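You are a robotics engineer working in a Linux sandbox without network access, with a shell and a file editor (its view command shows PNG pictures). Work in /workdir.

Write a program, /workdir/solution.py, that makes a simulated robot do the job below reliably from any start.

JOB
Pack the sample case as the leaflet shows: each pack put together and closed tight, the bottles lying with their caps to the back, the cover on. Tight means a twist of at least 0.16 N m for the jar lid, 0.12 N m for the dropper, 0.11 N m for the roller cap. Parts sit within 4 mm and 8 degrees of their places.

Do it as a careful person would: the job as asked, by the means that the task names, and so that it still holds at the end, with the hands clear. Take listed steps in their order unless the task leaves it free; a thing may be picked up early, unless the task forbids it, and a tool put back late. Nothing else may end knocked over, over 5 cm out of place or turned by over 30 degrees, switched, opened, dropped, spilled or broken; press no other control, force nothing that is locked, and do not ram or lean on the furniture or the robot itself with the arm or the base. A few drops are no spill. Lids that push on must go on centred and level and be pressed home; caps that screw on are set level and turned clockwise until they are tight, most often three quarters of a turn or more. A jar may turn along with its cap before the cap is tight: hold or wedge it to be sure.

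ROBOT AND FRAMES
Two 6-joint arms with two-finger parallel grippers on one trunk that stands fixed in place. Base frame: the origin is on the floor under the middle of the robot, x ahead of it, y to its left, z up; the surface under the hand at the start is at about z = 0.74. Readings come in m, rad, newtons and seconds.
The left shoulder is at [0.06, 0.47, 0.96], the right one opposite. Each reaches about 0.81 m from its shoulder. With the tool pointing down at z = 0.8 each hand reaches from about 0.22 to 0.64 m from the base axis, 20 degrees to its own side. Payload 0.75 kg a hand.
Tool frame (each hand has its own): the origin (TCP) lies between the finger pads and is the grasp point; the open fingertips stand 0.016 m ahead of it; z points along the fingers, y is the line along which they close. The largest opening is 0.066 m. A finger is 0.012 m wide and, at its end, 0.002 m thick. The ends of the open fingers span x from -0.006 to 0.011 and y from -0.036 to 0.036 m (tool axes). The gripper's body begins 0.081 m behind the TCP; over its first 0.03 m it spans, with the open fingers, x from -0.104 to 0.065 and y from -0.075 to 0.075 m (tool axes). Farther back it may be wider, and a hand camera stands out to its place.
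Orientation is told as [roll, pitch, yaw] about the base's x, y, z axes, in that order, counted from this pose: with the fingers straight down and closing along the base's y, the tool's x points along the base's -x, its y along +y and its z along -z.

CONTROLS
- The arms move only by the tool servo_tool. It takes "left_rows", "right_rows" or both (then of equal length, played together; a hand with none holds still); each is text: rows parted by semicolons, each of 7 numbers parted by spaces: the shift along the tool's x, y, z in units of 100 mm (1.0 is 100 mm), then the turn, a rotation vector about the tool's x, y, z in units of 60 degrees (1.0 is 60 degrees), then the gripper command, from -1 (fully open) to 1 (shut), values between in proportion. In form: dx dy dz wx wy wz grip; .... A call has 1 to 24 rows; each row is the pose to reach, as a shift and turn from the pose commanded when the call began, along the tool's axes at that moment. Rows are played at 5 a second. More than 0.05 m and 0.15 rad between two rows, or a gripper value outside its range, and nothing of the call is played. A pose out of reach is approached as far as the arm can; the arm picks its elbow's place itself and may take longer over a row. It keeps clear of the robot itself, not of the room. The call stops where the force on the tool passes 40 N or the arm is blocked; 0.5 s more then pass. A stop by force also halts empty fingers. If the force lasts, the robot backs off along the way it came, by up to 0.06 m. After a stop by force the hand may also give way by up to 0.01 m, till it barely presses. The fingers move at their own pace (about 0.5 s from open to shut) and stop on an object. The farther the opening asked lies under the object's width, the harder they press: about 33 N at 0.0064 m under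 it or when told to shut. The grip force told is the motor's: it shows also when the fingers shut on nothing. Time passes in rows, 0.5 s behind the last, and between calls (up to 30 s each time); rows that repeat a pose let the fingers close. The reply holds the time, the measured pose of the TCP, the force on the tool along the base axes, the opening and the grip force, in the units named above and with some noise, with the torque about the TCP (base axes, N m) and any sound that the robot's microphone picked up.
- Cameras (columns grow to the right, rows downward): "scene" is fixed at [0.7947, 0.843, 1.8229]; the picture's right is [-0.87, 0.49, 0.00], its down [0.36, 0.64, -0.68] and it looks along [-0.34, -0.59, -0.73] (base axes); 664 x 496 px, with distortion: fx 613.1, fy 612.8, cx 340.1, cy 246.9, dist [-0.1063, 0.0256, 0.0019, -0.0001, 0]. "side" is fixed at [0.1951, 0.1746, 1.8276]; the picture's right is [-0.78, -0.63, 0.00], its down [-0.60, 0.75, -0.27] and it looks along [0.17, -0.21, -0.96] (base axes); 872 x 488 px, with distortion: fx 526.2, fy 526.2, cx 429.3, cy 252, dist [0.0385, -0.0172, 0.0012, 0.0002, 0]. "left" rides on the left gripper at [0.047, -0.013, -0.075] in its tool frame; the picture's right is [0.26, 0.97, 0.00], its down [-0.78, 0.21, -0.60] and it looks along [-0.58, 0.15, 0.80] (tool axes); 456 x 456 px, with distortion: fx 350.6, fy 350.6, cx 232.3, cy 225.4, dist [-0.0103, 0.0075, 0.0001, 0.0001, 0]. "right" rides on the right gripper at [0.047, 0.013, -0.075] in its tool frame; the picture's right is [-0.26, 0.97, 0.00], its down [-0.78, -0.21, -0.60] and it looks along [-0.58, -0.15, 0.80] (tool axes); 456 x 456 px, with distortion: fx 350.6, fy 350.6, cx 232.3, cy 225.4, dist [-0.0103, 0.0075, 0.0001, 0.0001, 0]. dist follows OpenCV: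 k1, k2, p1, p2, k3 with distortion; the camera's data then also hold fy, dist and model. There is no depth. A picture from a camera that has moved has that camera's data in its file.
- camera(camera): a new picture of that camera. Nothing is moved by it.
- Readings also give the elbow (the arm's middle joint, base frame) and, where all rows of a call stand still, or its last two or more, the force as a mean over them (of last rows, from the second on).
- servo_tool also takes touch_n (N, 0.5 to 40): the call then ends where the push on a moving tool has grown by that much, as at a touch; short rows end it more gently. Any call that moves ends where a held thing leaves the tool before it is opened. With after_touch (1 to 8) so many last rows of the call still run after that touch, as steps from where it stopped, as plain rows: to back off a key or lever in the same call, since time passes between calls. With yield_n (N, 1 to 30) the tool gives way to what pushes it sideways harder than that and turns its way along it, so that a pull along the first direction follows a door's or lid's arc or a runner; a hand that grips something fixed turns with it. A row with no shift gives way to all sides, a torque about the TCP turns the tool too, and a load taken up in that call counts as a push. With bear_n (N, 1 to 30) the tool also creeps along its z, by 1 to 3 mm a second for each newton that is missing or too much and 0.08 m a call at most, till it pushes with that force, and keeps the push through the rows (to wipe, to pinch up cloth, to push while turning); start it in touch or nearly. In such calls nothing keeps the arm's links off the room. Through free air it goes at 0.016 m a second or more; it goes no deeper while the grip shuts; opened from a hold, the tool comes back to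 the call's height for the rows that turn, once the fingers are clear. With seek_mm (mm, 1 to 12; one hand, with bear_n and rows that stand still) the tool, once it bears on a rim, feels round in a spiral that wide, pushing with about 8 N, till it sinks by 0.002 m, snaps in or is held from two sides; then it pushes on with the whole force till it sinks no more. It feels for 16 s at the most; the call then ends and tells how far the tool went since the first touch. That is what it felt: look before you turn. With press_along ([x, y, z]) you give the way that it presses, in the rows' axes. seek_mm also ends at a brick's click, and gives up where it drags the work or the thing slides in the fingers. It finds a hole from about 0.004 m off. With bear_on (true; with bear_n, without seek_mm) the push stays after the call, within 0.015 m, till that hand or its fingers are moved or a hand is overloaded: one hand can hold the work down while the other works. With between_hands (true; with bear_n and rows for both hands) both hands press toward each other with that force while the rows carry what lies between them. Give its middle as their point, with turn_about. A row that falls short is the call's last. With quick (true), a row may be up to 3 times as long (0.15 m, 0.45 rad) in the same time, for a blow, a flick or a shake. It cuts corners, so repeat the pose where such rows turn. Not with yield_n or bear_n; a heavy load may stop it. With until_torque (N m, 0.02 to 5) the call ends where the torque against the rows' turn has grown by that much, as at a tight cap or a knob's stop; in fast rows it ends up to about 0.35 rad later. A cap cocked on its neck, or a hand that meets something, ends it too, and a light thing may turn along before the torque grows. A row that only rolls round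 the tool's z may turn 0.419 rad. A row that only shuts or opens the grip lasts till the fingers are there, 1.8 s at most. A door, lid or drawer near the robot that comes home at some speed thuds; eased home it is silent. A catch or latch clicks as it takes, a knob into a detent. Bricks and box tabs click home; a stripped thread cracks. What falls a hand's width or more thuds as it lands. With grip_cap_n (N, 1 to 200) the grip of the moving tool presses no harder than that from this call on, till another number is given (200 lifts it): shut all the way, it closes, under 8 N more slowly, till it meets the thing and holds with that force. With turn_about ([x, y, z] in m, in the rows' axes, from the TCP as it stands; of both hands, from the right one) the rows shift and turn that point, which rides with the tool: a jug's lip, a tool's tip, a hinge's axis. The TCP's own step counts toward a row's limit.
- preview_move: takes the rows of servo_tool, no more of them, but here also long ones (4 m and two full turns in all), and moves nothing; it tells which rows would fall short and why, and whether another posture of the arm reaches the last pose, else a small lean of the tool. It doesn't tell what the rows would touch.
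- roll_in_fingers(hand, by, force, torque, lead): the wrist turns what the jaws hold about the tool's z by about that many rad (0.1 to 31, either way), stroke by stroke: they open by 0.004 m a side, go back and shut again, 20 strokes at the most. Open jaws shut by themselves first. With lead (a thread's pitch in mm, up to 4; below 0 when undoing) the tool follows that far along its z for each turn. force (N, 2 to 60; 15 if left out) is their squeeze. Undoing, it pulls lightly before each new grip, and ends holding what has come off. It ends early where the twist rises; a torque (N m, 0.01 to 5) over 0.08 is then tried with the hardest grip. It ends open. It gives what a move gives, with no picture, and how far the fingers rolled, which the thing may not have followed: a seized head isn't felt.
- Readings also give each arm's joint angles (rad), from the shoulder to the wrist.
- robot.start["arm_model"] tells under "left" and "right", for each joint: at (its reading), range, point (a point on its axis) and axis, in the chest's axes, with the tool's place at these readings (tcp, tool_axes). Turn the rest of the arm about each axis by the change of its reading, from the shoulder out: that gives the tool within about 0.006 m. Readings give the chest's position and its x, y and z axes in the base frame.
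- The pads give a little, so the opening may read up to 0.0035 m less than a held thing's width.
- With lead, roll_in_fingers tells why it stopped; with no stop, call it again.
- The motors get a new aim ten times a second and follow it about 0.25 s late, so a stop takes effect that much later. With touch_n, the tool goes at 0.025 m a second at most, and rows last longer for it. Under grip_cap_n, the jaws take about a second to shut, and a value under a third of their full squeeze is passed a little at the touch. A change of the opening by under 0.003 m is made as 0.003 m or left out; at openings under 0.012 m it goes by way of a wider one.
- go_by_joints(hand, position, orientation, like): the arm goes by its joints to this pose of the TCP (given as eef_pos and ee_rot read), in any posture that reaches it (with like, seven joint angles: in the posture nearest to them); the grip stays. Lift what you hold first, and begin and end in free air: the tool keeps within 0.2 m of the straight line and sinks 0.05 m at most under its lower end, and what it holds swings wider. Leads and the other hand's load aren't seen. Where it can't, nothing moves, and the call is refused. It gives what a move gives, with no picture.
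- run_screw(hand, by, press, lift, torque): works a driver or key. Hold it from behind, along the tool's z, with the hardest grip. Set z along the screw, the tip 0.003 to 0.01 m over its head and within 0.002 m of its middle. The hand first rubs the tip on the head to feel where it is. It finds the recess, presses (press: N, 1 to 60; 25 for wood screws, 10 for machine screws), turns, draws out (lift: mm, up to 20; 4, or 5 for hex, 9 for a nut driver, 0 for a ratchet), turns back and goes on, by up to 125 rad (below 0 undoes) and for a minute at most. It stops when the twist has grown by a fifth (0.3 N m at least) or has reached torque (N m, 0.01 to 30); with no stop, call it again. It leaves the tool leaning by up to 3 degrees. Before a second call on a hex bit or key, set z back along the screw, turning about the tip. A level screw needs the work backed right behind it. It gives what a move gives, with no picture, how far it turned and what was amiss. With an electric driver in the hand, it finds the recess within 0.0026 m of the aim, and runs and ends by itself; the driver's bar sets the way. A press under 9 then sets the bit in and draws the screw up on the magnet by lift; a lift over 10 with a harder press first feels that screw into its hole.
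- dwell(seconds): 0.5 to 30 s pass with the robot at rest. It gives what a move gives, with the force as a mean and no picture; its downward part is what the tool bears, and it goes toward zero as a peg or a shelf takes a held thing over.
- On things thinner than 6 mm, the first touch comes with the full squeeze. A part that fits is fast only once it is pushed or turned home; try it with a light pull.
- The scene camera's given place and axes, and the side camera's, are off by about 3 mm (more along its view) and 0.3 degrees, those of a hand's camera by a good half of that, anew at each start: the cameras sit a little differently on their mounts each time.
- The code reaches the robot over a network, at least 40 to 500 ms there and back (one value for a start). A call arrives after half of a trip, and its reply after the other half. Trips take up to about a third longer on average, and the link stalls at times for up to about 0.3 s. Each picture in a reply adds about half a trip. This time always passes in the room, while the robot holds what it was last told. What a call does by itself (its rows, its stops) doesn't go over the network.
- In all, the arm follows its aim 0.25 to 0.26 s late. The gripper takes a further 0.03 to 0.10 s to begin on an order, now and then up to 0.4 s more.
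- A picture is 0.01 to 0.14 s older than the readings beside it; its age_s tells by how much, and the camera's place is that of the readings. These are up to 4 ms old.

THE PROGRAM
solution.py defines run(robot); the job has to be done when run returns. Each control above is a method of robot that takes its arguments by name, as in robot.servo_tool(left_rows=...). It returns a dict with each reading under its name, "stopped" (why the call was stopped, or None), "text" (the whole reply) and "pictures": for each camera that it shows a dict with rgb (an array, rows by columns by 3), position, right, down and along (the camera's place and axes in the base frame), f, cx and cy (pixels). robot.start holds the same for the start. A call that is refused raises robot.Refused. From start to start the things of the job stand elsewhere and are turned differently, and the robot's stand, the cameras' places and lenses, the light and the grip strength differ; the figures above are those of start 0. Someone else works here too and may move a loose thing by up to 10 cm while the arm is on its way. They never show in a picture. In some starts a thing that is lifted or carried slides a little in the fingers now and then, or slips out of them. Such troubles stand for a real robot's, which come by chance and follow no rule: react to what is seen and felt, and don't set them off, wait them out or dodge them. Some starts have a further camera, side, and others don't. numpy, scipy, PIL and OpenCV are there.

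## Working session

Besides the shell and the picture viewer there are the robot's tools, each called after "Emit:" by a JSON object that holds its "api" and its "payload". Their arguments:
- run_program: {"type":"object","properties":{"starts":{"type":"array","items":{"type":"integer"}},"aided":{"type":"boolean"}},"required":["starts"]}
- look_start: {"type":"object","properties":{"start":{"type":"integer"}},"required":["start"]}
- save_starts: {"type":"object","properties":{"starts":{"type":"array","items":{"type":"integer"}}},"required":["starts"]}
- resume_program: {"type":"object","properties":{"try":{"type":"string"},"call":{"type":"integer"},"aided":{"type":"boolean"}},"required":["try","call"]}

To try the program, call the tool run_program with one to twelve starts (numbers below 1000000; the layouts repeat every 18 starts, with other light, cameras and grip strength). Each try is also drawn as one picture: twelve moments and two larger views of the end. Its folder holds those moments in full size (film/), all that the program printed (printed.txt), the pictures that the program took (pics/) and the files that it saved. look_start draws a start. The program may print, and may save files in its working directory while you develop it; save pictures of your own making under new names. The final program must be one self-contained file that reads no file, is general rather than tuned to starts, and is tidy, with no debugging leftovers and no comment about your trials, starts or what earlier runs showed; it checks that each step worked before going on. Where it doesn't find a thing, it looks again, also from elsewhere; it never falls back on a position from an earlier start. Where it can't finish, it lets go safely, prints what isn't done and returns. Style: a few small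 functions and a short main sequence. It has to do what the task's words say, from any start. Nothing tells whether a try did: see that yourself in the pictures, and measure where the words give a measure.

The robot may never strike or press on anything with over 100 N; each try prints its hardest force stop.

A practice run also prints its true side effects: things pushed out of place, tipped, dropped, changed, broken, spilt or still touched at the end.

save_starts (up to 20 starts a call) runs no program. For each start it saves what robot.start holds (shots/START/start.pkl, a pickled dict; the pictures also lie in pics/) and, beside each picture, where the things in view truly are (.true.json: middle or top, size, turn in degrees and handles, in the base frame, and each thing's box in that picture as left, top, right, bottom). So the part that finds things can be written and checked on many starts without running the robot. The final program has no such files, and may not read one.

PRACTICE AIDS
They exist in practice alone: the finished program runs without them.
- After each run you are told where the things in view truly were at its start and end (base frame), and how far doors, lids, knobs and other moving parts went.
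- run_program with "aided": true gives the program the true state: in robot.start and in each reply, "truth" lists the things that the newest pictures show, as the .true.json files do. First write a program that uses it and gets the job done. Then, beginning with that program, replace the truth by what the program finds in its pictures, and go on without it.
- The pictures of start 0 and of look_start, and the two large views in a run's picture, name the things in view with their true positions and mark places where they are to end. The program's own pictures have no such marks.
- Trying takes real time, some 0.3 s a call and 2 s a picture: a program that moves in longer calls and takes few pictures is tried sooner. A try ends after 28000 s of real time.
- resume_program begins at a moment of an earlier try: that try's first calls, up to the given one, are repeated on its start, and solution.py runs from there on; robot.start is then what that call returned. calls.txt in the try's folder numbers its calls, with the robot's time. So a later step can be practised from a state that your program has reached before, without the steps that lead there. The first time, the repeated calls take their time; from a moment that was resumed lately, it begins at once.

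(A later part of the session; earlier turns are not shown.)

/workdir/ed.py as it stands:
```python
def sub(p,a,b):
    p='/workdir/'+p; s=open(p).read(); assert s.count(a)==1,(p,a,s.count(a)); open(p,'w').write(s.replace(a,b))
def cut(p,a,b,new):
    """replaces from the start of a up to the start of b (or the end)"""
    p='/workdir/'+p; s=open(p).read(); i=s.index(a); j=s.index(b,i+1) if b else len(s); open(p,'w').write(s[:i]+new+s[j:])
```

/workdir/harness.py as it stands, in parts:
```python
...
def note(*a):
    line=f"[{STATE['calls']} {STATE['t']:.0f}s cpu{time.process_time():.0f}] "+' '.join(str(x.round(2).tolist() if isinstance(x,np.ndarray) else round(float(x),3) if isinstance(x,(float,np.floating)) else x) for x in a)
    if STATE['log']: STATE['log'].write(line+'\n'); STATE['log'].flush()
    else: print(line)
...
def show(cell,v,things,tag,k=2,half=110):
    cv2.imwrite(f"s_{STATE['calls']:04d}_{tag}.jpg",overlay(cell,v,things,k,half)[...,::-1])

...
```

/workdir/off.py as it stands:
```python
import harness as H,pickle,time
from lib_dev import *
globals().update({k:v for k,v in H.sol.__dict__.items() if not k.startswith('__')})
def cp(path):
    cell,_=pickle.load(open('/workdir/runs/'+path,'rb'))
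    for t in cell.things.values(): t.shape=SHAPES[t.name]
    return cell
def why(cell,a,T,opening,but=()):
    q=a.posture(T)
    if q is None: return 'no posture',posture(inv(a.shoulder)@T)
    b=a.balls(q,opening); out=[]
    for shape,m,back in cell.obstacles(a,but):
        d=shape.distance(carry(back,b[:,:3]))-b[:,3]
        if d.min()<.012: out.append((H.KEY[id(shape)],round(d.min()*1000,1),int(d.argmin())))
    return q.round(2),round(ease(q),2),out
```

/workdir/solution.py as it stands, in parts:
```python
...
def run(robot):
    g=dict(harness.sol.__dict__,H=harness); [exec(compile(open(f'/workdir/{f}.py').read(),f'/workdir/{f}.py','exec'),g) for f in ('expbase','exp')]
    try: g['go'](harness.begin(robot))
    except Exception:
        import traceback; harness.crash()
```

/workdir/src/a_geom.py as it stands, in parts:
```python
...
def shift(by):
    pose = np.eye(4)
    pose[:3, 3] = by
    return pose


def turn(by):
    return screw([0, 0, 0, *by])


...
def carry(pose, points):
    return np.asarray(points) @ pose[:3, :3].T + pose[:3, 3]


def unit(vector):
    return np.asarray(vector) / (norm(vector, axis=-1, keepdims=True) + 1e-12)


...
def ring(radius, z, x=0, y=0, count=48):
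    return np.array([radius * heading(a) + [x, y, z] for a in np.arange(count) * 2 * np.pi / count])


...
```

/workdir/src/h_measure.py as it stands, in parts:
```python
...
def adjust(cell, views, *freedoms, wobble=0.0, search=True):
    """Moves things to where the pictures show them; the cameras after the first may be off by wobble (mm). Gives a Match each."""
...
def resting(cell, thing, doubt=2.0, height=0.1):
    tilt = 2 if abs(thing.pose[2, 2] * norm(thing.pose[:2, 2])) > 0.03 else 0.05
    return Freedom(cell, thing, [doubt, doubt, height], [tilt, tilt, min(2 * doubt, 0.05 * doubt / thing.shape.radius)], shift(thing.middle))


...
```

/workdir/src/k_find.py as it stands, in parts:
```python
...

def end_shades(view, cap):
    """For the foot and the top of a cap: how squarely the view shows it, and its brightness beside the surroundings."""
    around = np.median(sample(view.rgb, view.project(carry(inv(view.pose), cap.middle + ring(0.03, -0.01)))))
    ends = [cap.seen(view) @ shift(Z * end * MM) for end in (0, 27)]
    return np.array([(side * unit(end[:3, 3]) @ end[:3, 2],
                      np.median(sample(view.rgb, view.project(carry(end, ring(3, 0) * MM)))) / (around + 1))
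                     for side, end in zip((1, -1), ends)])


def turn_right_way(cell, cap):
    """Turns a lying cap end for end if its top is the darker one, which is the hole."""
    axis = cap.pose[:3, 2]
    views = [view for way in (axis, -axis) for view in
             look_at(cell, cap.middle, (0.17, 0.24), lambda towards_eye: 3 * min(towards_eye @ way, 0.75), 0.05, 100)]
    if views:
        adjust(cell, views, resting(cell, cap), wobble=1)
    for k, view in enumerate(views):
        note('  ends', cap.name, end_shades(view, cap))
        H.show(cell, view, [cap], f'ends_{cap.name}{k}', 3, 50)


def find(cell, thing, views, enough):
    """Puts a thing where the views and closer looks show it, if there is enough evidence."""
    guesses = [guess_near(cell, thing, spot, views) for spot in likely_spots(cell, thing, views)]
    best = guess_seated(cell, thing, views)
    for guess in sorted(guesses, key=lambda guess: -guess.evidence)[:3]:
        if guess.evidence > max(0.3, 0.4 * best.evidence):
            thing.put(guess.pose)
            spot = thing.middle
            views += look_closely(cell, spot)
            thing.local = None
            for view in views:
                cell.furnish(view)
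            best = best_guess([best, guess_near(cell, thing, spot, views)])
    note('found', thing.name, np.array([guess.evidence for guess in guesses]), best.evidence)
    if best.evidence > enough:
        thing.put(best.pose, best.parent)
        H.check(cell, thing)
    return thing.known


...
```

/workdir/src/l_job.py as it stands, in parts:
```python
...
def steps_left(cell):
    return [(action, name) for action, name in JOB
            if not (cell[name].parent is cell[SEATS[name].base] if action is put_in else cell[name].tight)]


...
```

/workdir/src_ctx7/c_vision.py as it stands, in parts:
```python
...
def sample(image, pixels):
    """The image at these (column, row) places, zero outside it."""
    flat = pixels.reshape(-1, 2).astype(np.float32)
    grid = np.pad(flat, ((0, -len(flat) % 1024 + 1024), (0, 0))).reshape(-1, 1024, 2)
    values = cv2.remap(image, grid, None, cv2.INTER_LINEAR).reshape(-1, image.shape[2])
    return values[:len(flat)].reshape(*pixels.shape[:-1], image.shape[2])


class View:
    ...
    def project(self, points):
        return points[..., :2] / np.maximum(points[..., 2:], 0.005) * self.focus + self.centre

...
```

```bash
cd /workdir; cat src/i_skills.py
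```

```text
# ---------------------------------------------------------------- planning grasps

ROUND, SQUARE, FLAT = np.arange(0, 360, 15), np.arange(0, 360, 90), np.array([0, 180])
TOP, SIDE, BOTTOM = (0, 10, 20, 30), (90, 75, 105, 60, 120, 50, 130), (180, 170, 160, 150)
Grip = namedtuple('Grip', 'pose width bonus')
Way = namedtuple('Way', 'score pose start')
Plan = namedtuple('Plan', 'score arm grip way')


def grips(width, station, leans, back, azimuths=ROUND):
    """Tool poses in a thing's frame, the first lean preferred. Lean is 0 from its top, 90 from its side (degrees);
    the fingertips reach `back` past its axis at the height `station` (mm)."""
    return [Grip(frame(Z * station * MM, heading(azimuth) * np.sin(lean * DEG) - Z * np.cos(lean * DEG),
                       heading(azimuth + side * np.pi / 2)) @ shift(np.array([-3, 0, back - 16.4]) * MM), width * MM, -0.05 * rank)
            for rank, lean in enumerate(leans) for azimuth in azimuths * DEG for side in ((1, -1) if lean % 180 else (1,))]


def watchful(options):
    """The grips from which the camera sees past the thing to what is under it; best if it looks a little aslant."""
    slants = [angle(grip.pose[:3, :3] @ (CAMERA[1][:3, 3] * [1, 0, 1] - PADS), Z) / DEG for grip in options]
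    return [grip._replace(bonus=grip.bonus - 0.3 * (slant < 15)) for grip, slant in zip(options, slants) if slant < 60]


FITTING = {
    'jar': grips(51.2, 26, TOP, 8),
    'cup': grips(46.8, 27, TOP, 3),
    'liner': grips(46.6, 7, TOP, 2.5),
    'lid': grips(53.4, 12, TOP, 8),
    'dropper': watchful(grips(23, 11, TOP + (45, 60), 6)),
    'insert': watchful(grips(14.8, 13.5, (60, 70, 50), 4) + grips(14.8, 13.5, TOP, 4)),
    'roller cap': watchful(grips(20, 17, (60, 70, 50), 6) + grips(20, 17, TOP, 8)),
    'perfume cap': watchful(grips(22.6, 17, TOP, 8) + grips(22.6, 17, (60, 70, 50), 6)),
    'dropper bottle': grips(32.2, 38, (120, 110, 100, 130), 4),
    'roller bottle': grips(19.8, 38, (120, 110, 100, 130), 4),
    'perfume bottle': grips(39.6, 40, (120, 110, 100, 130), 2, FLAT),
    'compact': grips(45.2, 14, TOP, 3, SQUARE),
    'cover': grips(23, 66, TOP + (40, 50), 7),
}
FOOT = {
    'jar': grips(51.2, 8, [180], 6),
    'cup': grips(40, 8, BOTTOM, 6),
    'liner': grips(32.5, 3, BOTTOM, 2.5),
    'lid': grips(53.4, 4, BOTTOM, 4),
    'dropper': grips(23, 6, SIDE, 6),
    'insert': grips(10.6, 3, BOTTOM, 3),
    'roller cap': grips(20, 6, BOTTOM, 5),
    'perfume cap': grips(22.6, 6, BOTTOM, 5),
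    'dropper bottle': grips(32.2, 8, [180], 6),
    'roller bottle': grips(19.8, 8, [180], 6),
    'perfume bottle': grips(39.6, 8, BOTTOM, 6, FLAT),
    'compact': grips(45.2, 4, BOTTOM, 3, SQUARE),
    'cover': [],
}
CARRYING = {
    **FITTING,
    'jar': FITTING['jar'] + grips(51.2, 13, SIDE, 6),
    'cup': FITTING['cup'] + grips(40.4, 12, SIDE, 6),
    'dropper': FITTING['dropper'] + grips(23, 8.5, SIDE, 6),
    'insert': grips(14.8, 12, SIDE, 4) + grips(14.8, 13, TOP, 4),
    'roller cap': grips(20, 13.5, SIDE, 6) + grips(20, 17, TOP, 8),
    'perfume cap': grips(22.6, 13.5, SIDE, 6) + grips(22.6, 17, TOP, 8),
    'dropper bottle': grips(32.2, 38, SIDE + (140, 40), 6),
    'roller bottle': grips(19.8, 38, SIDE + (140, 40, 30), 6),
    'perfume bottle': grips(39.6, 42, SIDE + (140, 40), 5, FLAT) + grips(39.6, 54, TOP, 6, FLAT) + grips(39.6, 18, (130, 140, 150), 5, FLAT),
}
SQUEEZE = {'cup': 3 * MM, 'liner': 3 * MM}
LIFTS = {'dropper': 80 * MM, 'cover': 65 * MM}


def grips_on(cell, thing, table):
    """A thing's grips in one of these tables; once the lid is on, the jar is taken by that."""
    lid = cell['lid']
    if lid.parent is thing and table is not FOOT:
        return [grip._replace(pose=lid.local @ grip.pose) for grip in table['lid']]
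    return table[thing.name]


def spun(pose, azimuths=ROUND):
    return [pose @ turn(Z * azimuth * DEG) for azimuth in azimuths]


def backed(pose, by=45 * MM):
    return pose @ shift(-Z * by)


def raised(pose, by):
    return shift(Z * by) @ pose


def lift(thing):
    return LIFTS.get(thing.name, 40 * MM)


def wide(grip, spare=16 * MM):
    return min(grip.width + spare, WIDEST)


def ease(q):
    """From 1 for a posture far from all limits down to 0."""
    return min(1, *((q - LOWEST) / 0.4), *((HIGHEST - q) / 0.4)) - 0.05 * abs(q[3])


def best_way(cell, arm, poses, exits, opening, but=(), floor=-np.inf):
    """The best way to one of these tool poses, if any scores above floor; 2 is the most, for an easy posture with
    room round it. A straight move must be free to each of exits(pose), and the way starts at the first of them."""
    found = [(ease(q) - 0.3 * (1 + (pose @ arm.mount)[2, 2]), index, q)
             for index, pose in enumerate(poses) if (q := arm.posture(pose)) is not None]
    best, other, nothing = None, cell.other(arm), np.zeros((0, 3))
    ignored = [cell['board'], *but] + [other] * (not cell.pack(other))
    for score, index, q in sorted(found, reverse=True):
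        if score + 1 <= floor:
            break
        lines = [arm.line(q, steps(poses[index], end)) for end in exits(poses[index])]
        if None in lines:
            continue
        balls = arm.balls(q, opening)
        above = cell['board'].distance(balls[:, :3]) - balls[:, 3]
        room = min(cell.clearance(arm, [q] + sum(lines, []), opening, nothing, ignored), above[balls[:, 3] > 8 * MM].min())
        score = min(score, *(ease(line[-1]) + 0.2 for line in lines)) + min(room / (12 * MM), 1)
        if room > 1.5 * MM and score > floor and above.min() > 0.3 * MM:
            floor, best = score, Way(score, poses[index], lines[0][-1])
    return best


def way_down(cell, arm, thing, grip, goals, but=(), floor=-np.inf):
    """The best way to set a thing, held by this grip, at one of the goals."""
    return best_way(cell, arm, [goal @ grip.pose for goal in goals], lambda at: [raised(at, lift(thing)), backed(at, 30 * MM)],
                    wide(grip, 8 * MM), [*cell.on(thing), *but], floor)


def holds(cell, arms, thing, options, pose):
    """The plans to take a thing that rests at pose, the best first."""
    upright = [grip for grip in options if abs(pose[2, :3] @ grip.pose[:3, 1]) < 0.2 and pose[2, :3] @ grip.pose[:3, 2] < -0.3]
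    found = [(arm, grip, best_way(cell, arm, [pose @ grip.pose], lambda at: [backed(at), raised(at, lift(thing))], wide(grip),
                                  cell.on(thing.base))) for arm in arms for grip in upright]
    return sorted((Plan(way.score + grip.bonus, arm, grip, way) for arm, grip, way in found if way), key=lambda plan: -plan.score)


def plan_move(cell, thing, plans, goals, but=(), floor=0.0):
    """The best of these holds for setting the thing at one of the goals, if it scores above floor."""
    best = None
    for plan in plans:
        down = plan.score > floor and way_down(cell, plan.arm, thing, plan.grip, goals, but, floor - plan.grip.bonus)
        if down:
            floor = min(plan.score, down.score + plan.grip.bonus)
            best = plan._replace(score=floor)
    return best


def stance(shape, tipped):
    """The pose of a shape that rests at the origin, tipped by 0 (standing), 90 (lying) or other degrees."""
    corners = carry(turn(Y * tipped * DEG), shape.corners)
    return shift(-(corners.min(0) + corners.max(0) * [1, 1, 0]) / [2, 2, 1]) @ turn(Y * tipped * DEG)


def rests(thing):
    """How far a thing may be tipped (degrees) when it is set down, the nearest to its present stance first."""
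    width, _, height = np.ptp(thing.shape.corners, axis=0)
    options = [90] if thing.name in ('dropper', 'insert') else [0, 180] if width > height else [0, 90]
    return sorted(options, key=lambda tipped: abs(tipped * DEG - angle(thing.pose[:3, 2], Z)))


def alike(thing, pose):
    """The poses in which a thing fills the same room."""
    return spun(pose, ROUND if thing.shape.round and abs(pose[2, 2]) < 0.5 else FLAT)


def free_places(cell, thing, tipped, count=400):
    """Random poses on the board that leave room round the thing."""
    others = [row for row in cell.obstacles(None, [cell['board'], *cell.on(thing)]) if row[0] is not TABLE]
    skin = np.vstack([carry(inv(thing.pose) @ part.pose, part.shape.skin) for part in cell.on(thing)])
    for _ in range(count):
        x, y, yaw = cell.random.uniform(-1, 1, 3) * [0.14, 0.42, np.pi]
        place = screw([x, y, 0, 0, 0, yaw]) @ stance(thing.shape, tipped)
        points = carry(cell['board'].pose @ place, skin)
        if ((abs(carry(place, skin)[:, :2]) < [0.148, 0.42]).all()
                and all(shape.distance(carry(back, points)).min() > 18 * MM for shape, _, back in others)):
            yield cell['board'].pose @ place


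# ---------------------------------------------------------------- taking and setting down

def creep_to(arm, pose, along):
    """Goes the last stretch to pose, making up the lag on the way."""
    arm.move(shift(-along * 8 * MM) @ pose)
    arm.correct()
    arm.move(shift(-along * 3 * MM) @ pose, 0.03)
    arm.correct()
    arm.move(pose, 0.03)


def close_on(arm, thing, grip):
    """Goes in from the side of the grip, shuts the fingers and tells if the thing is between them."""
    creep_to(arm, thing.pose @ grip.pose, arm.aim[:3, 2])
    arm.grip = grip.width - SQUEEZE.get(thing.name, grip.width)
    arm.play([arm.goal] * 5)
    note('  closed on', thing.name, arm.opening * 1000, arm.lag * 1000)
    return arm.holding and -2.6 * MM < arm.opening - grip.width < 2 * MM


def centred(arm, thing):
    """The pose in the hand of a thing that the fingers have drawn to the middle between them."""
    local = inv(arm.pose) @ thing.pose
    return shift(-Y * carry(local, Z * np.clip((PADS - local[:3, 3]) @ local[:3, 2], 0, 0.08))[1]) @ local


def approach(cell, arm, way, opening):
    """Goes to the start of a way and takes a picture from there."""
    cell.park(cell.other(arm))
    arm.grip = opening
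    cell.travel(arm, way.start)
    return cell.look(arm)


def grasp(cell, thing, plan):
    note('grasp', thing.name, plan.arm.name, plan.score, plan.way.start)
    base, view = thing.base, approach(cell, plan.arm, plan.way, wide(plan.grip))
    confirm(base, *adjust(cell, [view], resting(cell, base)))
    H.check(cell, base)
    if not close_on(plan.arm, thing, plan.grip):
        base.lose()
        raise Trouble(f'missed the {thing.name}')


def lift_off(cell, arm, thing):
    thing.parent, thing.local = arm, centred(arm, thing)
    arm.move(raised(arm.aim, lift(thing)))
    measure_held(cell, cell.look(arm), thing)


def lower(arm, pose):
    """Goes down to pose in short steps, or till something holds the hand up; gives how far above pose it is."""
    for step in steps(arm.aim, pose, 4 * MM):
        arm.move(step, 0.011)
        if arm.lag[2] < -4 * MM:
            break
    note('    lowered', arm.lag * 1000, (arm.pose[2, 3] - pose[2, 3]) * 1000)
    return arm.pose[2, 3] - pose[2, 3]


def present_grip(thing):
    return Grip(inv(thing.local), thing.root.opening, 0)


def carry_over(cell, thing, goals, but=()):
    """Brings a held thing above the goal that suits the arm best; gives that goal and a picture from there."""
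    arm = thing.root
    way = way_down(cell, arm, thing, present_grip(thing), goals, but)
    if not way:
        raise Trouble(f'found no way to set the {thing.name} down')
    cell.travel(arm, way.start)
    goal, view = way.pose @ thing.local, cell.look(arm)
    measure_held(cell, view, thing)
    return goal, view


def set_down(cell, thing, goals):
    arm, (goal, _) = thing.root, carry_over(cell, thing, goals)
    arm.move(raised(goal @ inv(thing.local), 6 * MM))
    arm.settle()
    lower(arm, raised(goal @ inv(thing.local), -1.5 * MM))
    let_go(arm, thing, goal)


def let_go(arm, thing, pose, parent=None, rise=0.0):
    arm.move(raised(arm.aim, rise - arm.lag[2]))
    thing.put(pose, parent)
    release(arm, 30 * MM)


def release(arm, back=45 * MM):
    arm.set_grip(arm.opening + 8 * MM)
    arm.move(backed(arm.aim, back))


def empty_hands(cell, but=None):
    """Sets whatever the hands hold down at a free place."""
    for arm in cell.arms:
        if (thing := cell.held(arm)) not in (None, but):
            for tipped in rests(thing):
                goals = [goal for pose in free_places(cell, thing, tipped, 150) for goal in alike(thing, pose)]
                if way_down(cell, arm, thing, present_grip(thing), goals):
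                    set_down(cell, thing, goals)
                    break
            else:
                raise Trouble(f'found no place for the {thing.name}')


def relocate(cell, thing, tipped, rate, floor):
    """Sets a thing down at a free place, if one rates above floor and an arm can take it there; with a low floor, by any grip."""
    empty_hands(cell)
    plans, best = holds(cell, cell.arms, thing, grips_on(cell, thing, CARRYING), thing.pose), None
    if floor <= 0.3:
        plans = [plan._replace(score=plan.score + max(0, 1.2 - plans[0].score)) for plan in plans]
    for pose in free_places(cell, thing, tipped):
        if floor > min(1.6, plans[0].score - 0.1 if plans else 0):
            break
        plan = plan_move(cell, thing, plans, alike(thing, pose), floor=floor)
        score = plan and min(plan.score, rate(pose))
        if plan and score > floor:
            best, floor = (plan, pose), score + 0.05
    note('relocate', thing.name, floor, best and best[1][:3, 3])
    if best:
        grasp(cell, thing, best[0])
        lift_off(cell, best[0].arm, thing)
        set_down(cell, thing, alike(thing, best[1]))
    return bool(best)


def make_room(cell, thing):
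    """Moves the nearest loose part away from a thing that is hemmed in."""
    parts = [part for part in cell.loose() if part is not thing and part.name in CARRYING and part.distance(thing.middle) < 0.08]
    return any(relocate(cell, part, rests(part)[0], lambda pose: 1.7 * (norm(pose[:3, 3] - thing.middle) > 0.14), 0.3)
               for part in sorted(parts, key=lambda part: part.distance(thing.middle)))
```

```bash
cd /workdir; cat src/j_joints.py; cat sh.py lk.py ed.py
```

```text
# ---------------------------------------------------------------- putting things together

Seat = namedtuple('Seat', 'base poses entry play')


def on_axis(base, foot, entry, play):
    return Seat(base, spun(shift(Z * foot * MM)), entry * MM, play * MM)


def laid(y, foot, axis, turns, entry, play):
    return Seat('case', spun(shift(np.array([foot, y, axis]) * MM) @ turn(Y * np.pi / 2), turns), entry * MM, play * MM)


SEATS = {
    'jar': Seat('case', spun(shift(np.array([34, 84, 12]) * MM)), 14 * MM, 5 * MM),
    'cup': on_axis('jar', 5, 27, 12),
    'liner': on_axis('jar', 27, 6, 9),
    'lid': on_axis('jar', 27.5, 8, 3),
    'dropper': on_axis('dropper bottle', 65, 63, 4),
    'insert': on_axis('roller bottle', 56, 7, 4),
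    'roller cap': on_axis('roller bottle', 56.5, 19, 4),
    'perfume cap': on_axis('perfume bottle', 62, 20, 5),
    'dropper bottle': laid(18, -52, 29, ROUND, 14, 8),
    'roller bottle': laid(-29, -39.5, 27, ROUND, 10, 6.5),
    'perfume bottle': laid(-83, -43.7, 26, FLAT, 13, 8),
    'compact': Seat('case', spun(shift(np.array([-38, 84, 17]) * MM), SQUARE), 9 * MM, 4 * MM),
    'cover': Seat('case', spun(shift(Z * 6 * MM) @ turn(Z * np.pi / 2), FLAT), 48 * MM, 5 * MM),
}


def seats(cell, name):
    return [cell[SEATS[name].base].pose @ pose for pose in SEATS[name].poses]


def line_up(cell, thing):
    """Brings a held thing just over its seat, measuring both from two heights; gives its pose in the seat's base."""
    arm, seat = thing.root, SEATS[thing.name]
    base = cell[seat.base]
    goal, view = carry_over(cell, thing, seats(cell, thing.name), cell.on(base.root))
    local = inv(base.pose) @ goal
    confirm(base.root, *adjust(cell, [view], resting(cell, base.root)))
    arm.move(raised(base.pose @ local @ inv(thing.local), seat.entry + 5 * MM))
    arm.settle()
    views = [view, cell.look(arm)]
    held = thing.local
    measure_held(cell, views[1], thing)
    if norm(small_step(held, thing.local) / np.repeat([1.5 * MM, 3 * DEG], 3)) > 1:
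        del views[0]
    adjust(cell, views, in_hand(cell, thing, 0.7), resting(cell, base.root, 1, 1.2 if len(views) > 1 else 0.1))
    H.show(cell, views[-1], [thing, base], 'mate_' + thing.name, 1, 228)
    H.check(cell, thing, base)
    return local


def mate(cell, thing):
    """Lowers a held thing into its seat and lets go. Where it lands on the rim, it tries a little to the side."""
    arm, seat = thing.root, SEATS[thing.name]
    base = cell[seat.base]
    height = base.root.pose[2, 3]
    local = line_up(cell, thing)
    goal = base.pose @ local @ inv(thing.local)
    base.root.local[2, 3] = height
    ahead = unit((goal @ arm.mount)[:3, 2] * [1, 1, 0])
    for along, across in ((0, 0), (1, 0), (-1, 0), (0, 1), (0, -1), (2, 0), (-2, 0), (1, 1), (-1, -1), (1, -1), (-1, 1)):
        aside = shift((along * ahead + across * np.cross(Z, ahead)) * 1.5 * MM) @ goal
        arm.move(raised(aside, min(seat.entry + 3 * MM, arm.pose[2, 3] - goal[2, 3] + 3 * MM)), 0.03)
        arm.settle(free=Z)
        if lower(arm, raised(aside, -MM)) < seat.play + MM:
            let_go(arm, thing, base.pose @ local, base, 1.5 * MM * ('bottle' in thing.name))
            return check_seat(cell, arm, thing)
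    raise Trouble(f'the {thing.name} did not go into its seat')


def check_seat(cell, arm, thing):
    local = thing.local
    view = cell.look(arm)
    match, = adjust(cell, [view], Freedom(cell, thing, [1.5, 1.5, 1.5], [0.3, 0.3, 0.3], shift(thing.middle)))
    thing.local = local
    H.show(cell, view, [thing], 'seated_' + thing.name, 1, 228)
    H.check(cell, thing)


def way_on_top(cell, arm, thing, pose, height, opening):
    """The best way to bring the fingertips, straight down, to this height (mm) over a thing standing at pose."""
    return best_way(cell, arm, [pose @ grip.pose for grip in grips(0, height, [0], 0)], lambda at: [backed(at)], opening,
                    cell.on(thing.base))


def press_in(cell, arm, thing, height, opening):
    """Presses a push fit with the fingertips, harder and harder till it snaps in."""
    base = thing.parent
    way = way_on_top(cell, arm, thing, thing.pose, height, opening)
    if not way:
        raise Trouble(f'found no way to press on the {thing.name}')
    local = inv(thing.pose) @ way.pose
    view = approach(cell, arm, way, 30 * MM)
    confirm(base, *adjust(cell, [view], resting(cell, base)))
    arm.set_grip(opening)
    creep_to(arm, raised(thing.pose @ local, 3 * MM), -Z)
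    cell.heard = ''
    lower(arm, raised(thing.pose @ local, -4 * MM))
    for force in range(4, 44, 3):
        if 'snap' in cell.heard or arm.force[2] > 33:
            break
        arm.press(-Z * force)
        note('    press', force, arm.force, (inv(base.pose) @ arm.pose)[:3, 3] * 1000, cell.heard)
    arm.press(np.zeros(3))
    arm.move(backed(arm.aim))
    if 'snap' not in cell.heard:
        raise Trouble(f'the {thing.name} did not snap in')


def turned_about(axis, by, tool):
    """The tool's pose after a turn, clockwise as the tool sees it, about the z of the pose `axis`."""
    return axis @ turn(Z * np.sign(tool[:3, 2] @ axis[:3, 2]) * by) @ inv(axis) @ tool


def turning(tool, axis, by):
    return [turned_about(axis, share, tool) for share in np.arange(0.14, by, 0.14)]


def stroke(cell, arm, pose, cap):
    """As much of a turn of the cap as the arm can make from this pose."""
    poses, q = turning(pose, cap.pose, 5.8), arm.posture(pose)
    for count, step in enumerate(poses):
        path = arm.line(q, [step])
        if not path or ease(path[0]) < 0.1 or count % 3 == 0 and cell.clearance(arm, path, but=cell.on(cap.root)) < 5 * MM:
            return poses[:count]
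        q = path[0]
    return poses


def run_down(cell, arm, cap):
    """Starts a cap on its thread, as far as one stroke goes, and lifts the pack by it."""
    plans = holds(cell, [arm], cap, [grip for grip in FITTING[cap.name] if grip.pose[2, 2] < -0.8], cap.pose)
    if not plans:
        raise Trouble(f'found no way to turn the {cap.name}')
    plan = max(plans, key=lambda plan: len(stroke(cell, arm, plan.way.pose, cap)) / 10 + plan.score)
    grasp(cell, cap, plan)
    poses = stroke(cell, arm, arm.aim, cap)
    arm.press(-Z * 7)
    z0 = arm.pose[2, 3]
    arm.follow(poses)
    note('  stroke', len(poses) * 8, (arm.pose[2, 3] - z0) * 1000, arm.torque[2])
    arm.press(np.zeros(3))
    lift_off(cell, arm, cap.parent)


# ---------------------------------------------------------------- work with both hands

@contextmanager
def imagined(arm, q):
    real, arm.q = arm.q, q
    try:
        yield
    finally:
        arm.q = real


def meeting(cell, thing, options, rolling):
    """A posture for the hand that carries a thing, and a plan for the other hand to take hold of it in the air."""
    giver = thing.root
    taker, best, floor = cell.other(giver), None, 0.0
    for count in range(8000):
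        middle = cell['board'].pose[:3, 3] + cell.random.uniform([-0.13, -0.1, 0.14], [0, 0.1, 0.3])
        pose = shift(middle) @ turn(Rotation.random(rng=cell.random).as_rotvec()) @ shift(-thing.shape.middle)
        q = giver.posture(pose @ inv(thing.local), 0.3)
        if floor > 1.7 - count / 5000:
            break
        if q is None or pose[2, 2] < 0.1 or giver.line(q, steps(giver.tool(q), backed(giver.tool(q)))) is None:
            continue
        with imagined(giver, q):
            for grip in options:
                if plan := plan_hold(cell, thing, grip, rolling, floor):
                    best, floor = (q, plan), plan.score
    note('meeting', count, floor, best and best[0], best and best[1].way.start)
    return best


def plan_hold(cell, thing, grip, rolling, floor):
    """A plan for the free hand to take this grip on a carried thing, with room for a whole stroke if it is to roll."""
    giver, pose, nothing = thing.root, thing.pose @ grip.pose, np.zeros((0, 3))
    taker = cell.other(giver)
    q = taker.posture(pose)
    if q is None or rolling and not -2.9 < q[5] < -2.6:
        return None
    way = best_way(cell, taker, [pose], lambda at: [backed(at)], wide(grip), cell.on(thing), floor - grip.bonus - 0.5 * rolling)
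    sweep = way and taker.line(q, turning(pose, thing.pose, 5.6) if rolling else [pose])
    if not sweep or cell.clearance(taker, sweep[::3], wide(grip), nothing, cell.on(thing)) < 4 * MM:
        return None
    with imagined(taker, q):
        leaving = giver.line(giver.q, steps(giver.pose, backed(giver.pose)))
        if cell.clearance(giver, [giver.q] + leaving, giver.opening + 8 * MM, nothing) > 2 * MM:
            return Plan(way.score + grip.bonus + 0.5 * rolling, taker, grip, way)


def hold_too(cell, thing, plan):
    """The free hand takes hold of what the other one carries; gives the thing's pose in that hand, or None if it misses."""
    view, local, seen = approach(cell, plan.arm, plan.way, wide(plan.grip)), thing.local, Thing(thing.name, thing.shape)
    adjust(cell, [view], in_other_hand(cell, thing))
    H.show(cell, view, cell.on(thing), 'hold_' + thing.name, 1, 228)
    seen.local, thing.local = thing.pose, local
    return centred(plan.arm, seen) if close_on(plan.arm, seen, plan.grip) else None


def hand_over(cell, thing, options):
    """Passes a thing to the other hand, if that can take one of these grips."""
    giver, (q, plan) = thing.root, options and meeting(cell, thing, options, False) or (None, None)
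    if plan:
        cell.travel(giver, q)
        measure_held(cell, cell.look(giver), thing)
        if (local := hold_too(cell, thing, plan)) is None:
            raise Trouble(f'missed the {thing.name} in the other hand')
        thing.parent, thing.local = plan.arm, local
        release(giver)
        measure_held(cell, cell.look(plan.arm), thing)
    return bool(plan)


def regrip(cell, thing, goals, but):
    """Passes a thing from hand to hand till it is held so that it can be set at one of the goals."""
    for _ in range(3):
        taker = cell.other(thing.root)
        fitting = [grip for grip in grips_on(cell, thing, FITTING) if way_down(cell, taker, thing, grip, goals, [*but, thing.root], 0.7)]
        if hand_over(cell, thing, fitting):
            return
        if not hand_over(cell, thing, FOOT[thing.name]) and not hand_over(cell, thing, grips_on(cell, thing, CARRYING)):
            break
    raise Trouble(f'found no way to pass the {thing.name} on')


def twist_tight(arm, giver, axis, twist):
    """Turns in short steps till the two wrists feel clearly more than this twist, or slip at a little more."""
    felt, turned, start, tight = [0.0] * 6, 0.0, arm.aim, False
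    while not tight and turned < 5.6:
        turned += 0.06 if felt[-1] > twist + 0.03 else 0.14
        path = arm.line(arm.goal, [turned_about(axis, turned, start)])
        if not path:
            break
        arm.play(path)
        felt.append((giver.torque - arm.torque) @ arm.pose[:3, 2] / 2)
        tight = np.mean(felt[-2:]) > twist + 0.12 or np.mean(felt[-6:]) > twist + 0.02 and min(felt[-6:]) > 0.7 * twist
    note('  felt', np.array(felt[6:]), giver.opening * 1000, arm.opening * 1000)
    return tight


def tighten(cell, cap, twist):
    """One hand holds the cap while the other turns the foot of the pack; gives the pack's pose in that one."""
    pack, giver = cap.parent, cap.root
    q, plan = meeting(cell, pack, FOOT[pack.name], True) or (None, None)
    if not plan:
        raise Trouble(f'found no way to hold the {pack.name} in both hands')
    cell.travel(giver, q)
    measure_held(cell, cell.look(giver), pack)
    for _ in range(4):
        if (local := hold_too(cell, pack, plan)) is None:
            if not plan.arm.holding:
                cap.put(cap.pose, giver)
                pack.lose()
            raise Trouble(f'missed the {pack.name} under its cap')
        if twist_tight(plan.arm, giver, plan.arm.aim @ local, twist):
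            return local
        release(plan.arm)
    raise Trouble(f'the {cap.name} did not get tight')
"""dev: python3 sh.py cols scale glob... -> view/a.png"""
import sys,glob,os
from lib_dev import *
fs=[f for g in sys.argv[3:] for f in sorted(glob.glob(g))]
sheet([np.array(Image.open(f).convert('RGB')) for f in fs],'a',int(sys.argv[1]),float(sys.argv[2]),[f.split('start')[-1].replace('/s_',' ').replace('/film','').rsplit('.',1)[0] for f in fs])
"""dev: python3 lk.py half scale cols RUN:tag:name ... crops round the TRUE place (or believed, if known) -> view/a.png"""
from off import *
import sys
half,k,cols=int(sys.argv[1]),float(sys.argv[2]),int(sys.argv[3]); ims=[]; labs=[]
for arg in sys.argv[4:]:
    run,tags,names=arg.split(':'); run=glob.glob(f'runs/{run}')[-1] if '*' in run else 'runs/'+run
    for tag in tags.split(','):
        cell,v=H.replay(f'{run}/looks/{int(tag):04d}.pkl'); ts=[cell[n.replace('_',' ')] for n in names.split(',')]; kn=[t for t in ts if t.known]
        at=carry(ts[0].seen(v),ts[0].shape.middle) if ts[0].known else carry(inv(v.pose),v.truth[ts[0].name]['centre']) if half else None
        ims.append(H.overlay(cell,v,kn,k,half or None,at if half else np.array([0,0,1.]))); labs.append(f"{run.split('start')[1]}:{tag}")
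sheet(ims,'a',cols,1,labs)
def sub(p,a,b):
    p='/workdir/'+p; s=open(p).read(); assert s.count(a)==1,(p,a,s.count(a)); open(p,'w').write(s.replace(a,b))
def cut(p,a,b,new):
    """replaces from the start of a up to the start of b (or the end)"""
    p='/workdir/'+p; s=open(p).read(); i=s.index(a); j=s.index(b,i+1) if b else len(s); open(p,'w').write(s[:i]+new+s[j:])
```

```bash
cd /workdir; cat > /tmp/p.py <<'EOF'
from ed import *
cut('src/k_find.py','''    if views:
        adjust(cell, views, resting(cell, cap), wobble=1)''','def find(cell','''    if views:
        adjust(cell, views, resting(cell, cap), wobble=1)
        ends = [max(end) for end in zip(*(end_shades(view, cap) for view in views))]
        foot, top = (shade if facing > 0.3 else HOLE_SHADE[cap.name] for facing, shade in ends)
        note('  ends', cap.name, np.array(ends), 'FLIP' if top < foot else '')
        [H.show(cell, view, [cap], f'ends_{cap.name}{k}'.replace(' ', '_'), 3, 50) for k, view in enumerate(views)]
        if top < foot:
            cap.put(cap.pose @ shift(Z * 27 * MM) @ turn(X * np.pi))


''')
sub('src/k_find.py','''    return np.array([(side * unit(end[:3, 3]) @ end[:3, 2],
                      np.median(sample(view.rgb, view.project(carry(end, ring(3, 0) * MM)))) / (around + 1))
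                     for side, end in zip((1, -1), ends)])''','''    return [(side * unit(end[:3, 3]) @ end[:3, 2],
             np.median(sample(view.rgb, view.project(carry(end, ring(3, 0) * MM)))) / (around + 1))
            for side, end in zip((1, -1), ends)]''')
sub('src/k_find.py','def end_shades(view, cap):','''HOLE_SHADE = {'roller cap': 0.1, 'perfume cap': 0.5}


def end_shades(view, cap):''')
EOF
python3 /tmp/p.py 2>&1 || PYTHONPATH=/workdir python3 /tmp/p.py
cat > exp.py <<'EOF'
def go(robot):
    run(robot); note('END left:',[(a.__name__,n) for a,n in steps_left(H.STATE['cell'])])
EOF
grep -n "HOLE_SHADE" src/k_find.py; python3 -c "import harness"
```

```text
245:HOLE_SHADE = {'roller cap': 0.1, 'perfume cap': 0.5}
265:        foot, top = (shade if facing > 0.3 else HOLE_SHADE[cap.name] for facing, shade in ends)
```

Emit:
{"api": "run_program", "payload": {"starts": [0,1,2], "aided": true}}

```text
start 0: the program ran to its end; ended at 2244 s after 1269 calls; force stops 0; side effects: none; picture: runs/041_start0/film.png
truly, at the start (base frame, m): cream jar middle [0.368, 0.353, 0.766], turned -46.0 degrees; inner cup middle [0.39, 0.081, 0.764], turned 134.0 degrees; jar liner middle [0.412, 0.242, 0.754], turned -90.0 degrees; dropper bottle middle [0.37, -0.296, 0.788], turned -54.0 degrees; roller bottle middle [0.395, -0.395, 0.781], turned 110.0 degrees; perfume bottle middle [0.583, -0.396, 0.791], turned -65.0 degrees; powder compact middle [0.402, -0.164, 0.759], turned 66.0 degrees; case cover middle [0.557, 0.31, 0.787], turned -90.0 degrees; jar lid middle [0.407, 0.16, 0.758], turned -90.0 degrees; dropper middle [0.587, -0.18, 0.809], turned -90.0 degrees; roller insert middle [0.484, -0.187, 0.757], turned -180.0 degrees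; roller cap middle [0.463, -0.253, 0.76], turned 151.0 degrees; perfume cap middle [0.582, -0.296, 0.763], turned 172.0 degrees; kitting board middle [0.502, 0.02, 0.745], turned -90.0 degrees; sample case middle [0.547, 0.02, 0.763], turned -90.0 degrees; dropper hanger middle [0.587, -0.18, 0.782], turned -90.0 degrees
truly, at the end (base frame, m): cream jar middle [0.578, 0.101, 0.778], turned -114.0 degrees; jar liner middle [0.578, 0.102, 0.793], turned -111.0 degrees; dropper bottle middle [0.529, 0.035, 0.779], turned -90.0 degrees; roller bottle middle [0.535, -0.013, 0.777], turned 90.0 degrees; perfume bottle middle [0.541, -0.066, 0.776], turned -90.0 degrees; powder compact middle [0.506, 0.101, 0.776], turned -179.0 degrees; case cover middle [0.544, 0.017, 0.793], turned -90.0 degrees; jar lid middle [0.578, 0.101, 0.793], turned -159.0 degrees; dropper middle [0.549, 0.035, 0.779], turned -90.0 degrees; roller insert middle [0.569, -0.013, 0.777], turned 90.0 degrees; roller cap middle [0.57, -0.013, 0.777], turned -90.0 degrees; perfume cap middle [0.574, -0.066, 0.776], turned 90.0 degrees

start 1: the program ran to its end; ended at 2269 s after 1443 calls; force stops 0; side effects: none; picture: runs/041_start1/film.png
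truly, at the start (base frame, m): cream jar middle [0.358, 0.328, 0.766], turned -90.0 degrees; inner cup middle [0.433, 0.33, 0.764], turned -121.0 degrees; jar liner middle [0.393, 0.237, 0.754], turned 29.0 degrees; dropper bottle middle [0.355, -0.383, 0.788], turned 110.0 degrees; roller bottle middle [0.377, -0.212, 0.781], turned 16.0 degrees; perfume bottle middle [0.521, -0.47, 0.752], turned 23.0 degrees; powder compact middle [0.413, 0.006, 0.759], turned 146.0 degrees; case cover middle [0.557, 0.31, 0.787], turned -90.0 degrees; jar lid middle [0.407, 0.16, 0.758], turned -90.0 degrees; dropper middle [0.587, -0.18, 0.809], turned -90.0 degrees; roller insert middle [0.531, -0.216, 0.757], turned 80.0 degrees; roller cap middle [0.402, -0.099, 0.76], turned 71.0 degrees; perfume cap middle [0.356, -0.32, 0.763], turned 159.0 degrees; kitting board middle [0.502, 0.02, 0.745], turned -90.0 degrees; sample case middle [0.547, 0.02, 0.763], turned -90.0 degrees; dropper hanger middle [0.587, -0.18, 0.782], turned -90.0 degrees
truly, at the end (base frame, m): cream jar middle [0.576, 0.104, 0.778], turned -166.0 degrees; inner cup middle [0.576, 0.104, 0.781], turned -141.0 degrees; jar liner middle [0.576, 0.104, 0.793], turned 163.0 degrees; dropper bottle middle [0.528, 0.038, 0.779], turned 90.0 degrees; roller bottle middle [0.534, -0.01, 0.777], turned -88.0 degrees; perfume bottle middle [0.541, -0.062, 0.776], turned 91.0 degrees; powder compact middle [0.504, 0.105, 0.776], turned -180.0 degrees; case cover middle [0.542, 0.02, 0.793], turned -90.0 degrees; jar lid middle [0.576, 0.104, 0.793], turned -87.0 degrees; dropper middle [0.547, 0.038, 0.779], turned 90.0 degrees; roller cap middle [0.568, -0.01, 0.777], turned -89.0 degrees; perfume cap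 middle [0.573, -0.062, 0.776], turned 91.0 degrees

start 2: the program ran to its end; ended at 1401 s after 804 calls; force stops 0; side effects: case dropper is still touched; picture: runs/041_start2/film.png
truly, at the start (base frame, m): cream jar middle [0.343, 0.441, 0.766], turned 61.0 degrees; inner cup middle [0.306, 0.34, 0.764], turned 89.0 degrees; jar liner middle [0.314, 0.247, 0.754], turned -156.0 degrees; dropper bottle middle [0.31, 0.111, 0.788], turned -94.0 degrees; roller bottle middle [0.547, -0.301, 0.781], turned 158.0 degrees; perfume bottle middle [0.313, -0.29, 0.791], turned 10.0 degrees; powder compact middle [0.354, -0.376, 0.759], turned -154.0 degrees; case cover middle [0.507, 0.31, 0.787], turned -90.0 degrees; jar lid middle [0.345, 0.034, 0.758], turned 88.0 degrees; dropper middle [0.537, -0.18, 0.809], turned -90.0 degrees; roller insert middle [0.563, -0.35, 0.757], turned 24.0 degrees; roller cap middle [0.56, -0.262, 0.76], turned 128.0 degrees; perfume cap middle [0.442, -0.31, 0.763], turned 61.0 degrees; kitting board middle [0.452, 0.02, 0.745], turned -90.0 degrees; dropper hanger middle [0.537, -0.18, 0.782], turned -90.0 degrees; sample case middle [0.497, 0.02, 0.763], turned -90.0 degrees
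truly, at the end (base frame, m): cream jar middle [0.53, 0.104, 0.778], turned 166.0 degrees; inner cup middle [0.53, 0.103, 0.781], turned -131.0 degrees; dropper bottle middle [0.39, -0.131, 0.857], turned 15.0 degrees; roller bottle middle [0.547, -0.301, 0.781], turned 158.0 degrees; perfume bottle middle [0.313, -0.29, 0.791], turned 10.0 degrees; powder compact middle [0.354, -0.376, 0.759], turned -154.0 degrees; case cover middle [0.507, 0.31, 0.787], turned -90.0 degrees; jar lid middle [0.53, 0.104, 0.793], turned -97.0 degrees; dropper middle [0.383, -0.148, 0.873], turned 82.0 degrees; roller insert middle [0.563, -0.35, 0.757], turned 24.0 degrees; roller cap middle [0.56, -0.262, 0.76], turned 128.0 degrees; perfume cap middle [0.442, -0.31, 0.763], turned 61.0 degrees; dropper hanger middle [0.537, -0.18, 0.782], turned -90.0 degrees; kitting board middle [0.452, 0.02, 0.745], turned -90.0 degrees; sample case middle [0.496, 0.02, 0.763], turned -90.0 degrees; sample case leaflet middle [0.759, -0.025, 0.873], turned -90.0 degrees
Stopped: found no place for the dropper. Not done: put_in (dropper), screw_tight (dropper), put_in (dropper bottle), put_in (insert), press_home (insert), put_in (roller cap), screw_tight (roller cap), put_in (roller bottle), put_in (perfume cap), press_home (perfume cap), put_in (perfume bottle), put_in (compact), put_in (cover)
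```

```bash
cd /workdir; ls runs | tail -4; grep -v "adjust\|lowered\|said" runs/041_start2/log.txt | cut -c1-260 | tail -70
```

```text
040_start51
041_start0
041_start1
041_start2
[227 542s cpu158] found jar [5.35, 0.9, -0.87, -1.22, 0.33, -1.38, 0.68, 0.43] 7.927
[227 542s cpu158]     true? jar d=[1.7, -1.0, 0.2] tilt 0/0
[239 572s cpu159]   ends roller cap [[0.63, 0.07], [0.72, 0.15]] 
[239 572s cpu159] == put_in_jar
[250 594s cpu161] grasp jar left 1.879 [-0.1, 0.32, 0.48, -0.06, 1.06, 0.2]
[253 600s cpu161]     true? jar d=[1.5, -0.9, 0.3] tilt 0/0
[257 605s cpu161]   closed on jar 50.8 [0.98, -1.33, 1.28]
[270 623s cpu162]     true? jar d=[0.3, -2.3, 0.7] tilt 0/0 case d=[0.1, -1.7, -0.6] tilt 0/0
[283 635s cpu162]     true? jar d=[0.4, -1.9, -0.0] tilt 0/0
[283 635s cpu162] == put_in_cup
[296 654s cpu164] grasp cup left 1.88 [-0.54, 0.28, 0.5, -0.02, 1.06, 0.27]
[299 659s cpu164]     true? cup d=[1.4, -0.8, 0.3] tilt 0/0
[303 664s cpu164]   closed on cup 46.4 [0.28, -1.04, -0.1]
[316 681s cpu164]     true? cup d=[0.6, -1.9, -0.4] tilt 0/1 jar d=[0.5, -1.8, -0.6] tilt 0/0
[331 695s cpu164]     true? cup d=[-0.5, -0.8, -0.0] tilt 0/0
[331 695s cpu164] == put_in_liner
[338 706s cpu166] grasp liner left 1.88 [-0.77, 0.47, 0.25, -0.01, 1.12, 0.29]
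[342 714s cpu166]     true? liner d=[0.7, -1.5, 0.2] tilt 0/0
[346 719s cpu166]   closed on liner 45.6 [-0.45, -0.33, 0.47]
[358 735s cpu167]     true? liner d=[0.0, -2.2, 0.1] tilt 1/1 jar d=[-0.7, -0.8, -0.6] tilt 0/0
[368 745s cpu167]     true? liner d=[0.3, -1.8, -0.0] tilt 0/0
[368 745s cpu167] == put_in_lid
[383 777s cpu169] grasp lid left 1.87 [-1.15, 0.75, -0.28, 0.28, 1.1, 1.37]
[389 791s cpu169]     true? lid d=[0.2, -1.8, 0.8] tilt 0/0
[393 796s cpu169]   closed on lid 53.0 [1.08, -1.02, 1.44]
[405 809s cpu170]     true? lid d=[1.9, -2.5, 2.6] tilt 1/8 jar d=[-0.2, -1.0, -0.7] tilt 0/0
[425 828s cpu170]     true? lid d=[1.8, -1.0, -0.0] tilt 0/0
[425 828s cpu170] == screw_tight_lid
[425 828s cpu171] grasp lid left 1.462 [-0.64, 0.97, -0.89, -0.1, 1.42, -2.66]
[430 842s cpu171]     true? jar d=[2.5, -2.6, -0.0] tilt 0/0
[434 847s cpu171]   closed on lid 52.8 [0.25, -0.0, 0.43]
[437 858s cpu171]   stroke 320 -0.897 -0.02
[441 862s cpu172] meeting 10 1.934 [-0.4, 0.6, -0.28, -1.21, 1.81, 2.08] [1.32, 0.68, 0.16, -2.53, 1.24, -2.62]
[455 893s cpu173]   closed on jar 50.8 [-0.55, -0.48, 0.61]
[484 919s cpu173]   felt [0.06, 0.01, 0.01, 0.04, 0.01, 0.06, 0.05, 0.05, 0.04, 0.06, 0.05, 0.06, 0.03, 0.06, 0.07, 0.06, 0.04, 0.06, 0.04, 0.04, 0.05, 0.03, 0.05, 0.06, 0.1, 0.2, 0.23, 0.26, 0.31] 52.8 50.6
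[486 921s cpu173] == put_in_jar
[499 949s cpu175]     true? jar d=[-0.4, -0.9, -5.2] tilt 5/6 case d=[-0.4, -1.3, -0.0] tilt 0/0
[513 962s cpu175]     true? jar d=[-0.0, -1.5, -0.0] tilt 0/0
[513 962s cpu175] == put_in_dropper
[527 988s cpu176] stand_ready dropper bottle 0
[527 988s cpu176] relocate dropper bottle 1.649 [0.36, -0.04, 0.75]
[527 988s cpu176] grasp dropper bottle left 1.599 [-0.7, 0.29, 0.92, -2.41, 0.55, -0.24]
[532 999s cpu177]     true? dropper bottle d=[0.4, -1.4, 0.5] tilt 0/0
[536 1004s cpu177]   closed on dropper bottle 31.8 [0.08, 1.57, -0.13]
[551 1020s cpu177] grasp dropper right 1.267 [0.51, 0.66, -0.37, 0.08, 1.14, 2.57]
[555 1032s cpu178]     true? dropper d=[0.0, -3.4, 0.8] tilt 0/0
[559 1037s cpu178]   closed on dropper 21.8 [-0.82, -2.18, -0.17]
[569 1046s cpu178]     true? dropper d=[1.2, -2.2, 2.8] tilt 0/0 dropper bottle d=[0.4, -3.1, 0.6] tilt 0/0
[639 1118s cpu178] TROUBLE the dropper did not go into its seat
[642 1122s cpu178] == put_in_dropper
[642 1122s cpu178] stand_ready dropper bottle 1.889
[645 1125s cpu179] TROUBLE the dropper bottle is not where it was
[676 1178s cpu190] found dropper bottle [3.08, 1.86, 0.71, 0.43] 3.383
[737 1284s cpu205] found dropper bottle [-1.27, -1.48, 1.41, 4.75] 2.829
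[794 1386s cpu221] found dropper bottle [-2.13, -1.93, 0.47, 4.75] 2.829
[794 1386s cpu221]     true? dropper bottle d=[48.3, 64.8, -89.9] tilt 90/49 yaw 90/16
[794 1386s cpu221] == put_in_dropper
[794 1386s cpu221] TROUBLE found no place for the dropper
[796 1392s cpu221] == put_in_dropper
[796 1392s cpu221] stand_ready dropper bottle 0
[796 1392s cpu222] TROUBLE found no place for the dropper
[798 1394s cpu222] == put_in_dropper
[798 1394s cpu222] stand_ready dropper bottle 0
[798 1394s cpu223] TROUBLE found no place for the dropper
[800 1397s cpu223] == put_in_dropper
[800 1397s cpu223] TROUBLE found no place for the dropper
[802 1399s cpu223] == put_in_dropper
[802 1399s cpu223] stand_ready dropper bottle 0
[802 1399s cpu224] TROUBLE found no place for the dropper
[804 1401s cpu225] END left: [('put_in', 'dropper'), ('screw_tight', 'dropper'), ('put_in', 'dropper bottle'), ('put_in', 'insert'), ('press_home', 'insert'), ('put_in', 'roller cap'), ('screw_tight', 'roller cap'), ('put_in', 'roller bottle'), ('put_in', 'per
```

View /workdir/runs/041_start0/film.png

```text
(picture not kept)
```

```bash
cd /workdir; awk -F'[][ ]' '$2>=545 && $2<=650' runs/041_start2/log.txt | cut -c1-260; python3 sh.py 3 1 'runs/041_start2/s_05*' 'runs/041_start0/s_*mate_dropper.jpg' 'runs/041_start1/s_*mate_dropper.jpg'
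```

```text
[548 1016s cpu177]     lowered [0.61, 1.69, -3.83] 3.827
[551 1020s cpu177] grasp dropper right 1.267 [0.51, 0.66, -0.37, 0.08, 1.14, 2.57]
[555 1032s cpu178]   adjust ('dropper', [0.4, -0.5, 0.0, 0.0, 0.0, -0.0], 0.64) [93]
[555 1032s cpu178]     true? dropper d=[0.0, -3.4, 0.8] tilt 0/0
[559 1037s cpu178]   closed on dropper 21.8 [-0.82, -2.18, -0.17]
[562 1040s cpu178]   adjust ('dropper', [1.3, -0.5, -1.7, -0.7, 0.1, 0.1], 0.55) [123]
[565 1043s cpu178]   adjust ('dropper', [0.7, -0.1, -0.1, 0.2, -0.2, 0.1], 0.58) [127]
[565 1043s cpu178]   adjust ('dropper bottle', [0.2, -3.3, 0.0, 0.0, -0.0, 0.0], 0.61) [74]
[569 1046s cpu178]   adjust ('dropper', [-0.4, 0.1, 0.3, 0.3, -0.1, 0.0], 0.56) [128]
[569 1046s cpu178]   adjust ('dropper', [0.1, -0.1, 0.0, -0.1, 0.1, -0.0], 0.49) ('dropper bottle', [0.2, -0.1, 0.6, 0.0, -0.0, 0.0], 0.6) [123, 128, 74, 80]
[569 1046s cpu178]     true? dropper d=[1.2, -2.2, 2.8] tilt 0/0 dropper bottle d=[0.4, -3.1, 0.6] tilt 0/0
[587 1066s cpu178]     lowered [-1.22, -1.05, -5.52] 5.521
[591 1070s cpu178]     lowered [-1.32, -1.8, -5.59] 5.593
[597 1076s cpu178]     lowered [-0.69, -1.91, -5.64] 5.638
[602 1081s cpu178]     lowered [-1.59, -2.08, -5.59] 5.589
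[606 1085s cpu178]     lowered [-1.41, -3.06, -5.77] 5.774
[611 1090s cpu178]     lowered [-0.68, -1.06, -5.82] 5.816
[616 1095s cpu178]     lowered [-1.79, -2.83, -5.83] 5.827
[621 1100s cpu178]     lowered [-1.75, -1.32, -6.0] 6.003
[626 1106s cpu178]     lowered [-1.06, -1.99, -5.9] 5.9
[632 1111s cpu178]     lowered [-1.27, -1.87, -5.79] 5.788
[639 1118s cpu178]     lowered [-0.83, -2.14, -5.31] 5.307
[639 1118s cpu178] TROUBLE the dropper did not go into its seat
[642 1122s cpu178] == put_in_dropper
[642 1122s cpu178] stand_ready dropper bottle 1.889
[645 1125s cpu179]   adjust ('dropper', [-0.7, 0.1, 1.4, 0.6, -9.5, 0.1], 0.32) [106]
[645 1125s cpu179]   adjust ('dropper', [-0.9, 0.1, -0.5, 0.3, -16.9, 0.1], 0.55) [97]
[645 1125s cpu179]   adjust ('dropper bottle', [0.9, -0.1, 0.0, 0.0, 0.0, -0.0], 0.0) [90]
[645 1125s cpu179] TROUBLE the dropper bottle is not where it was
```

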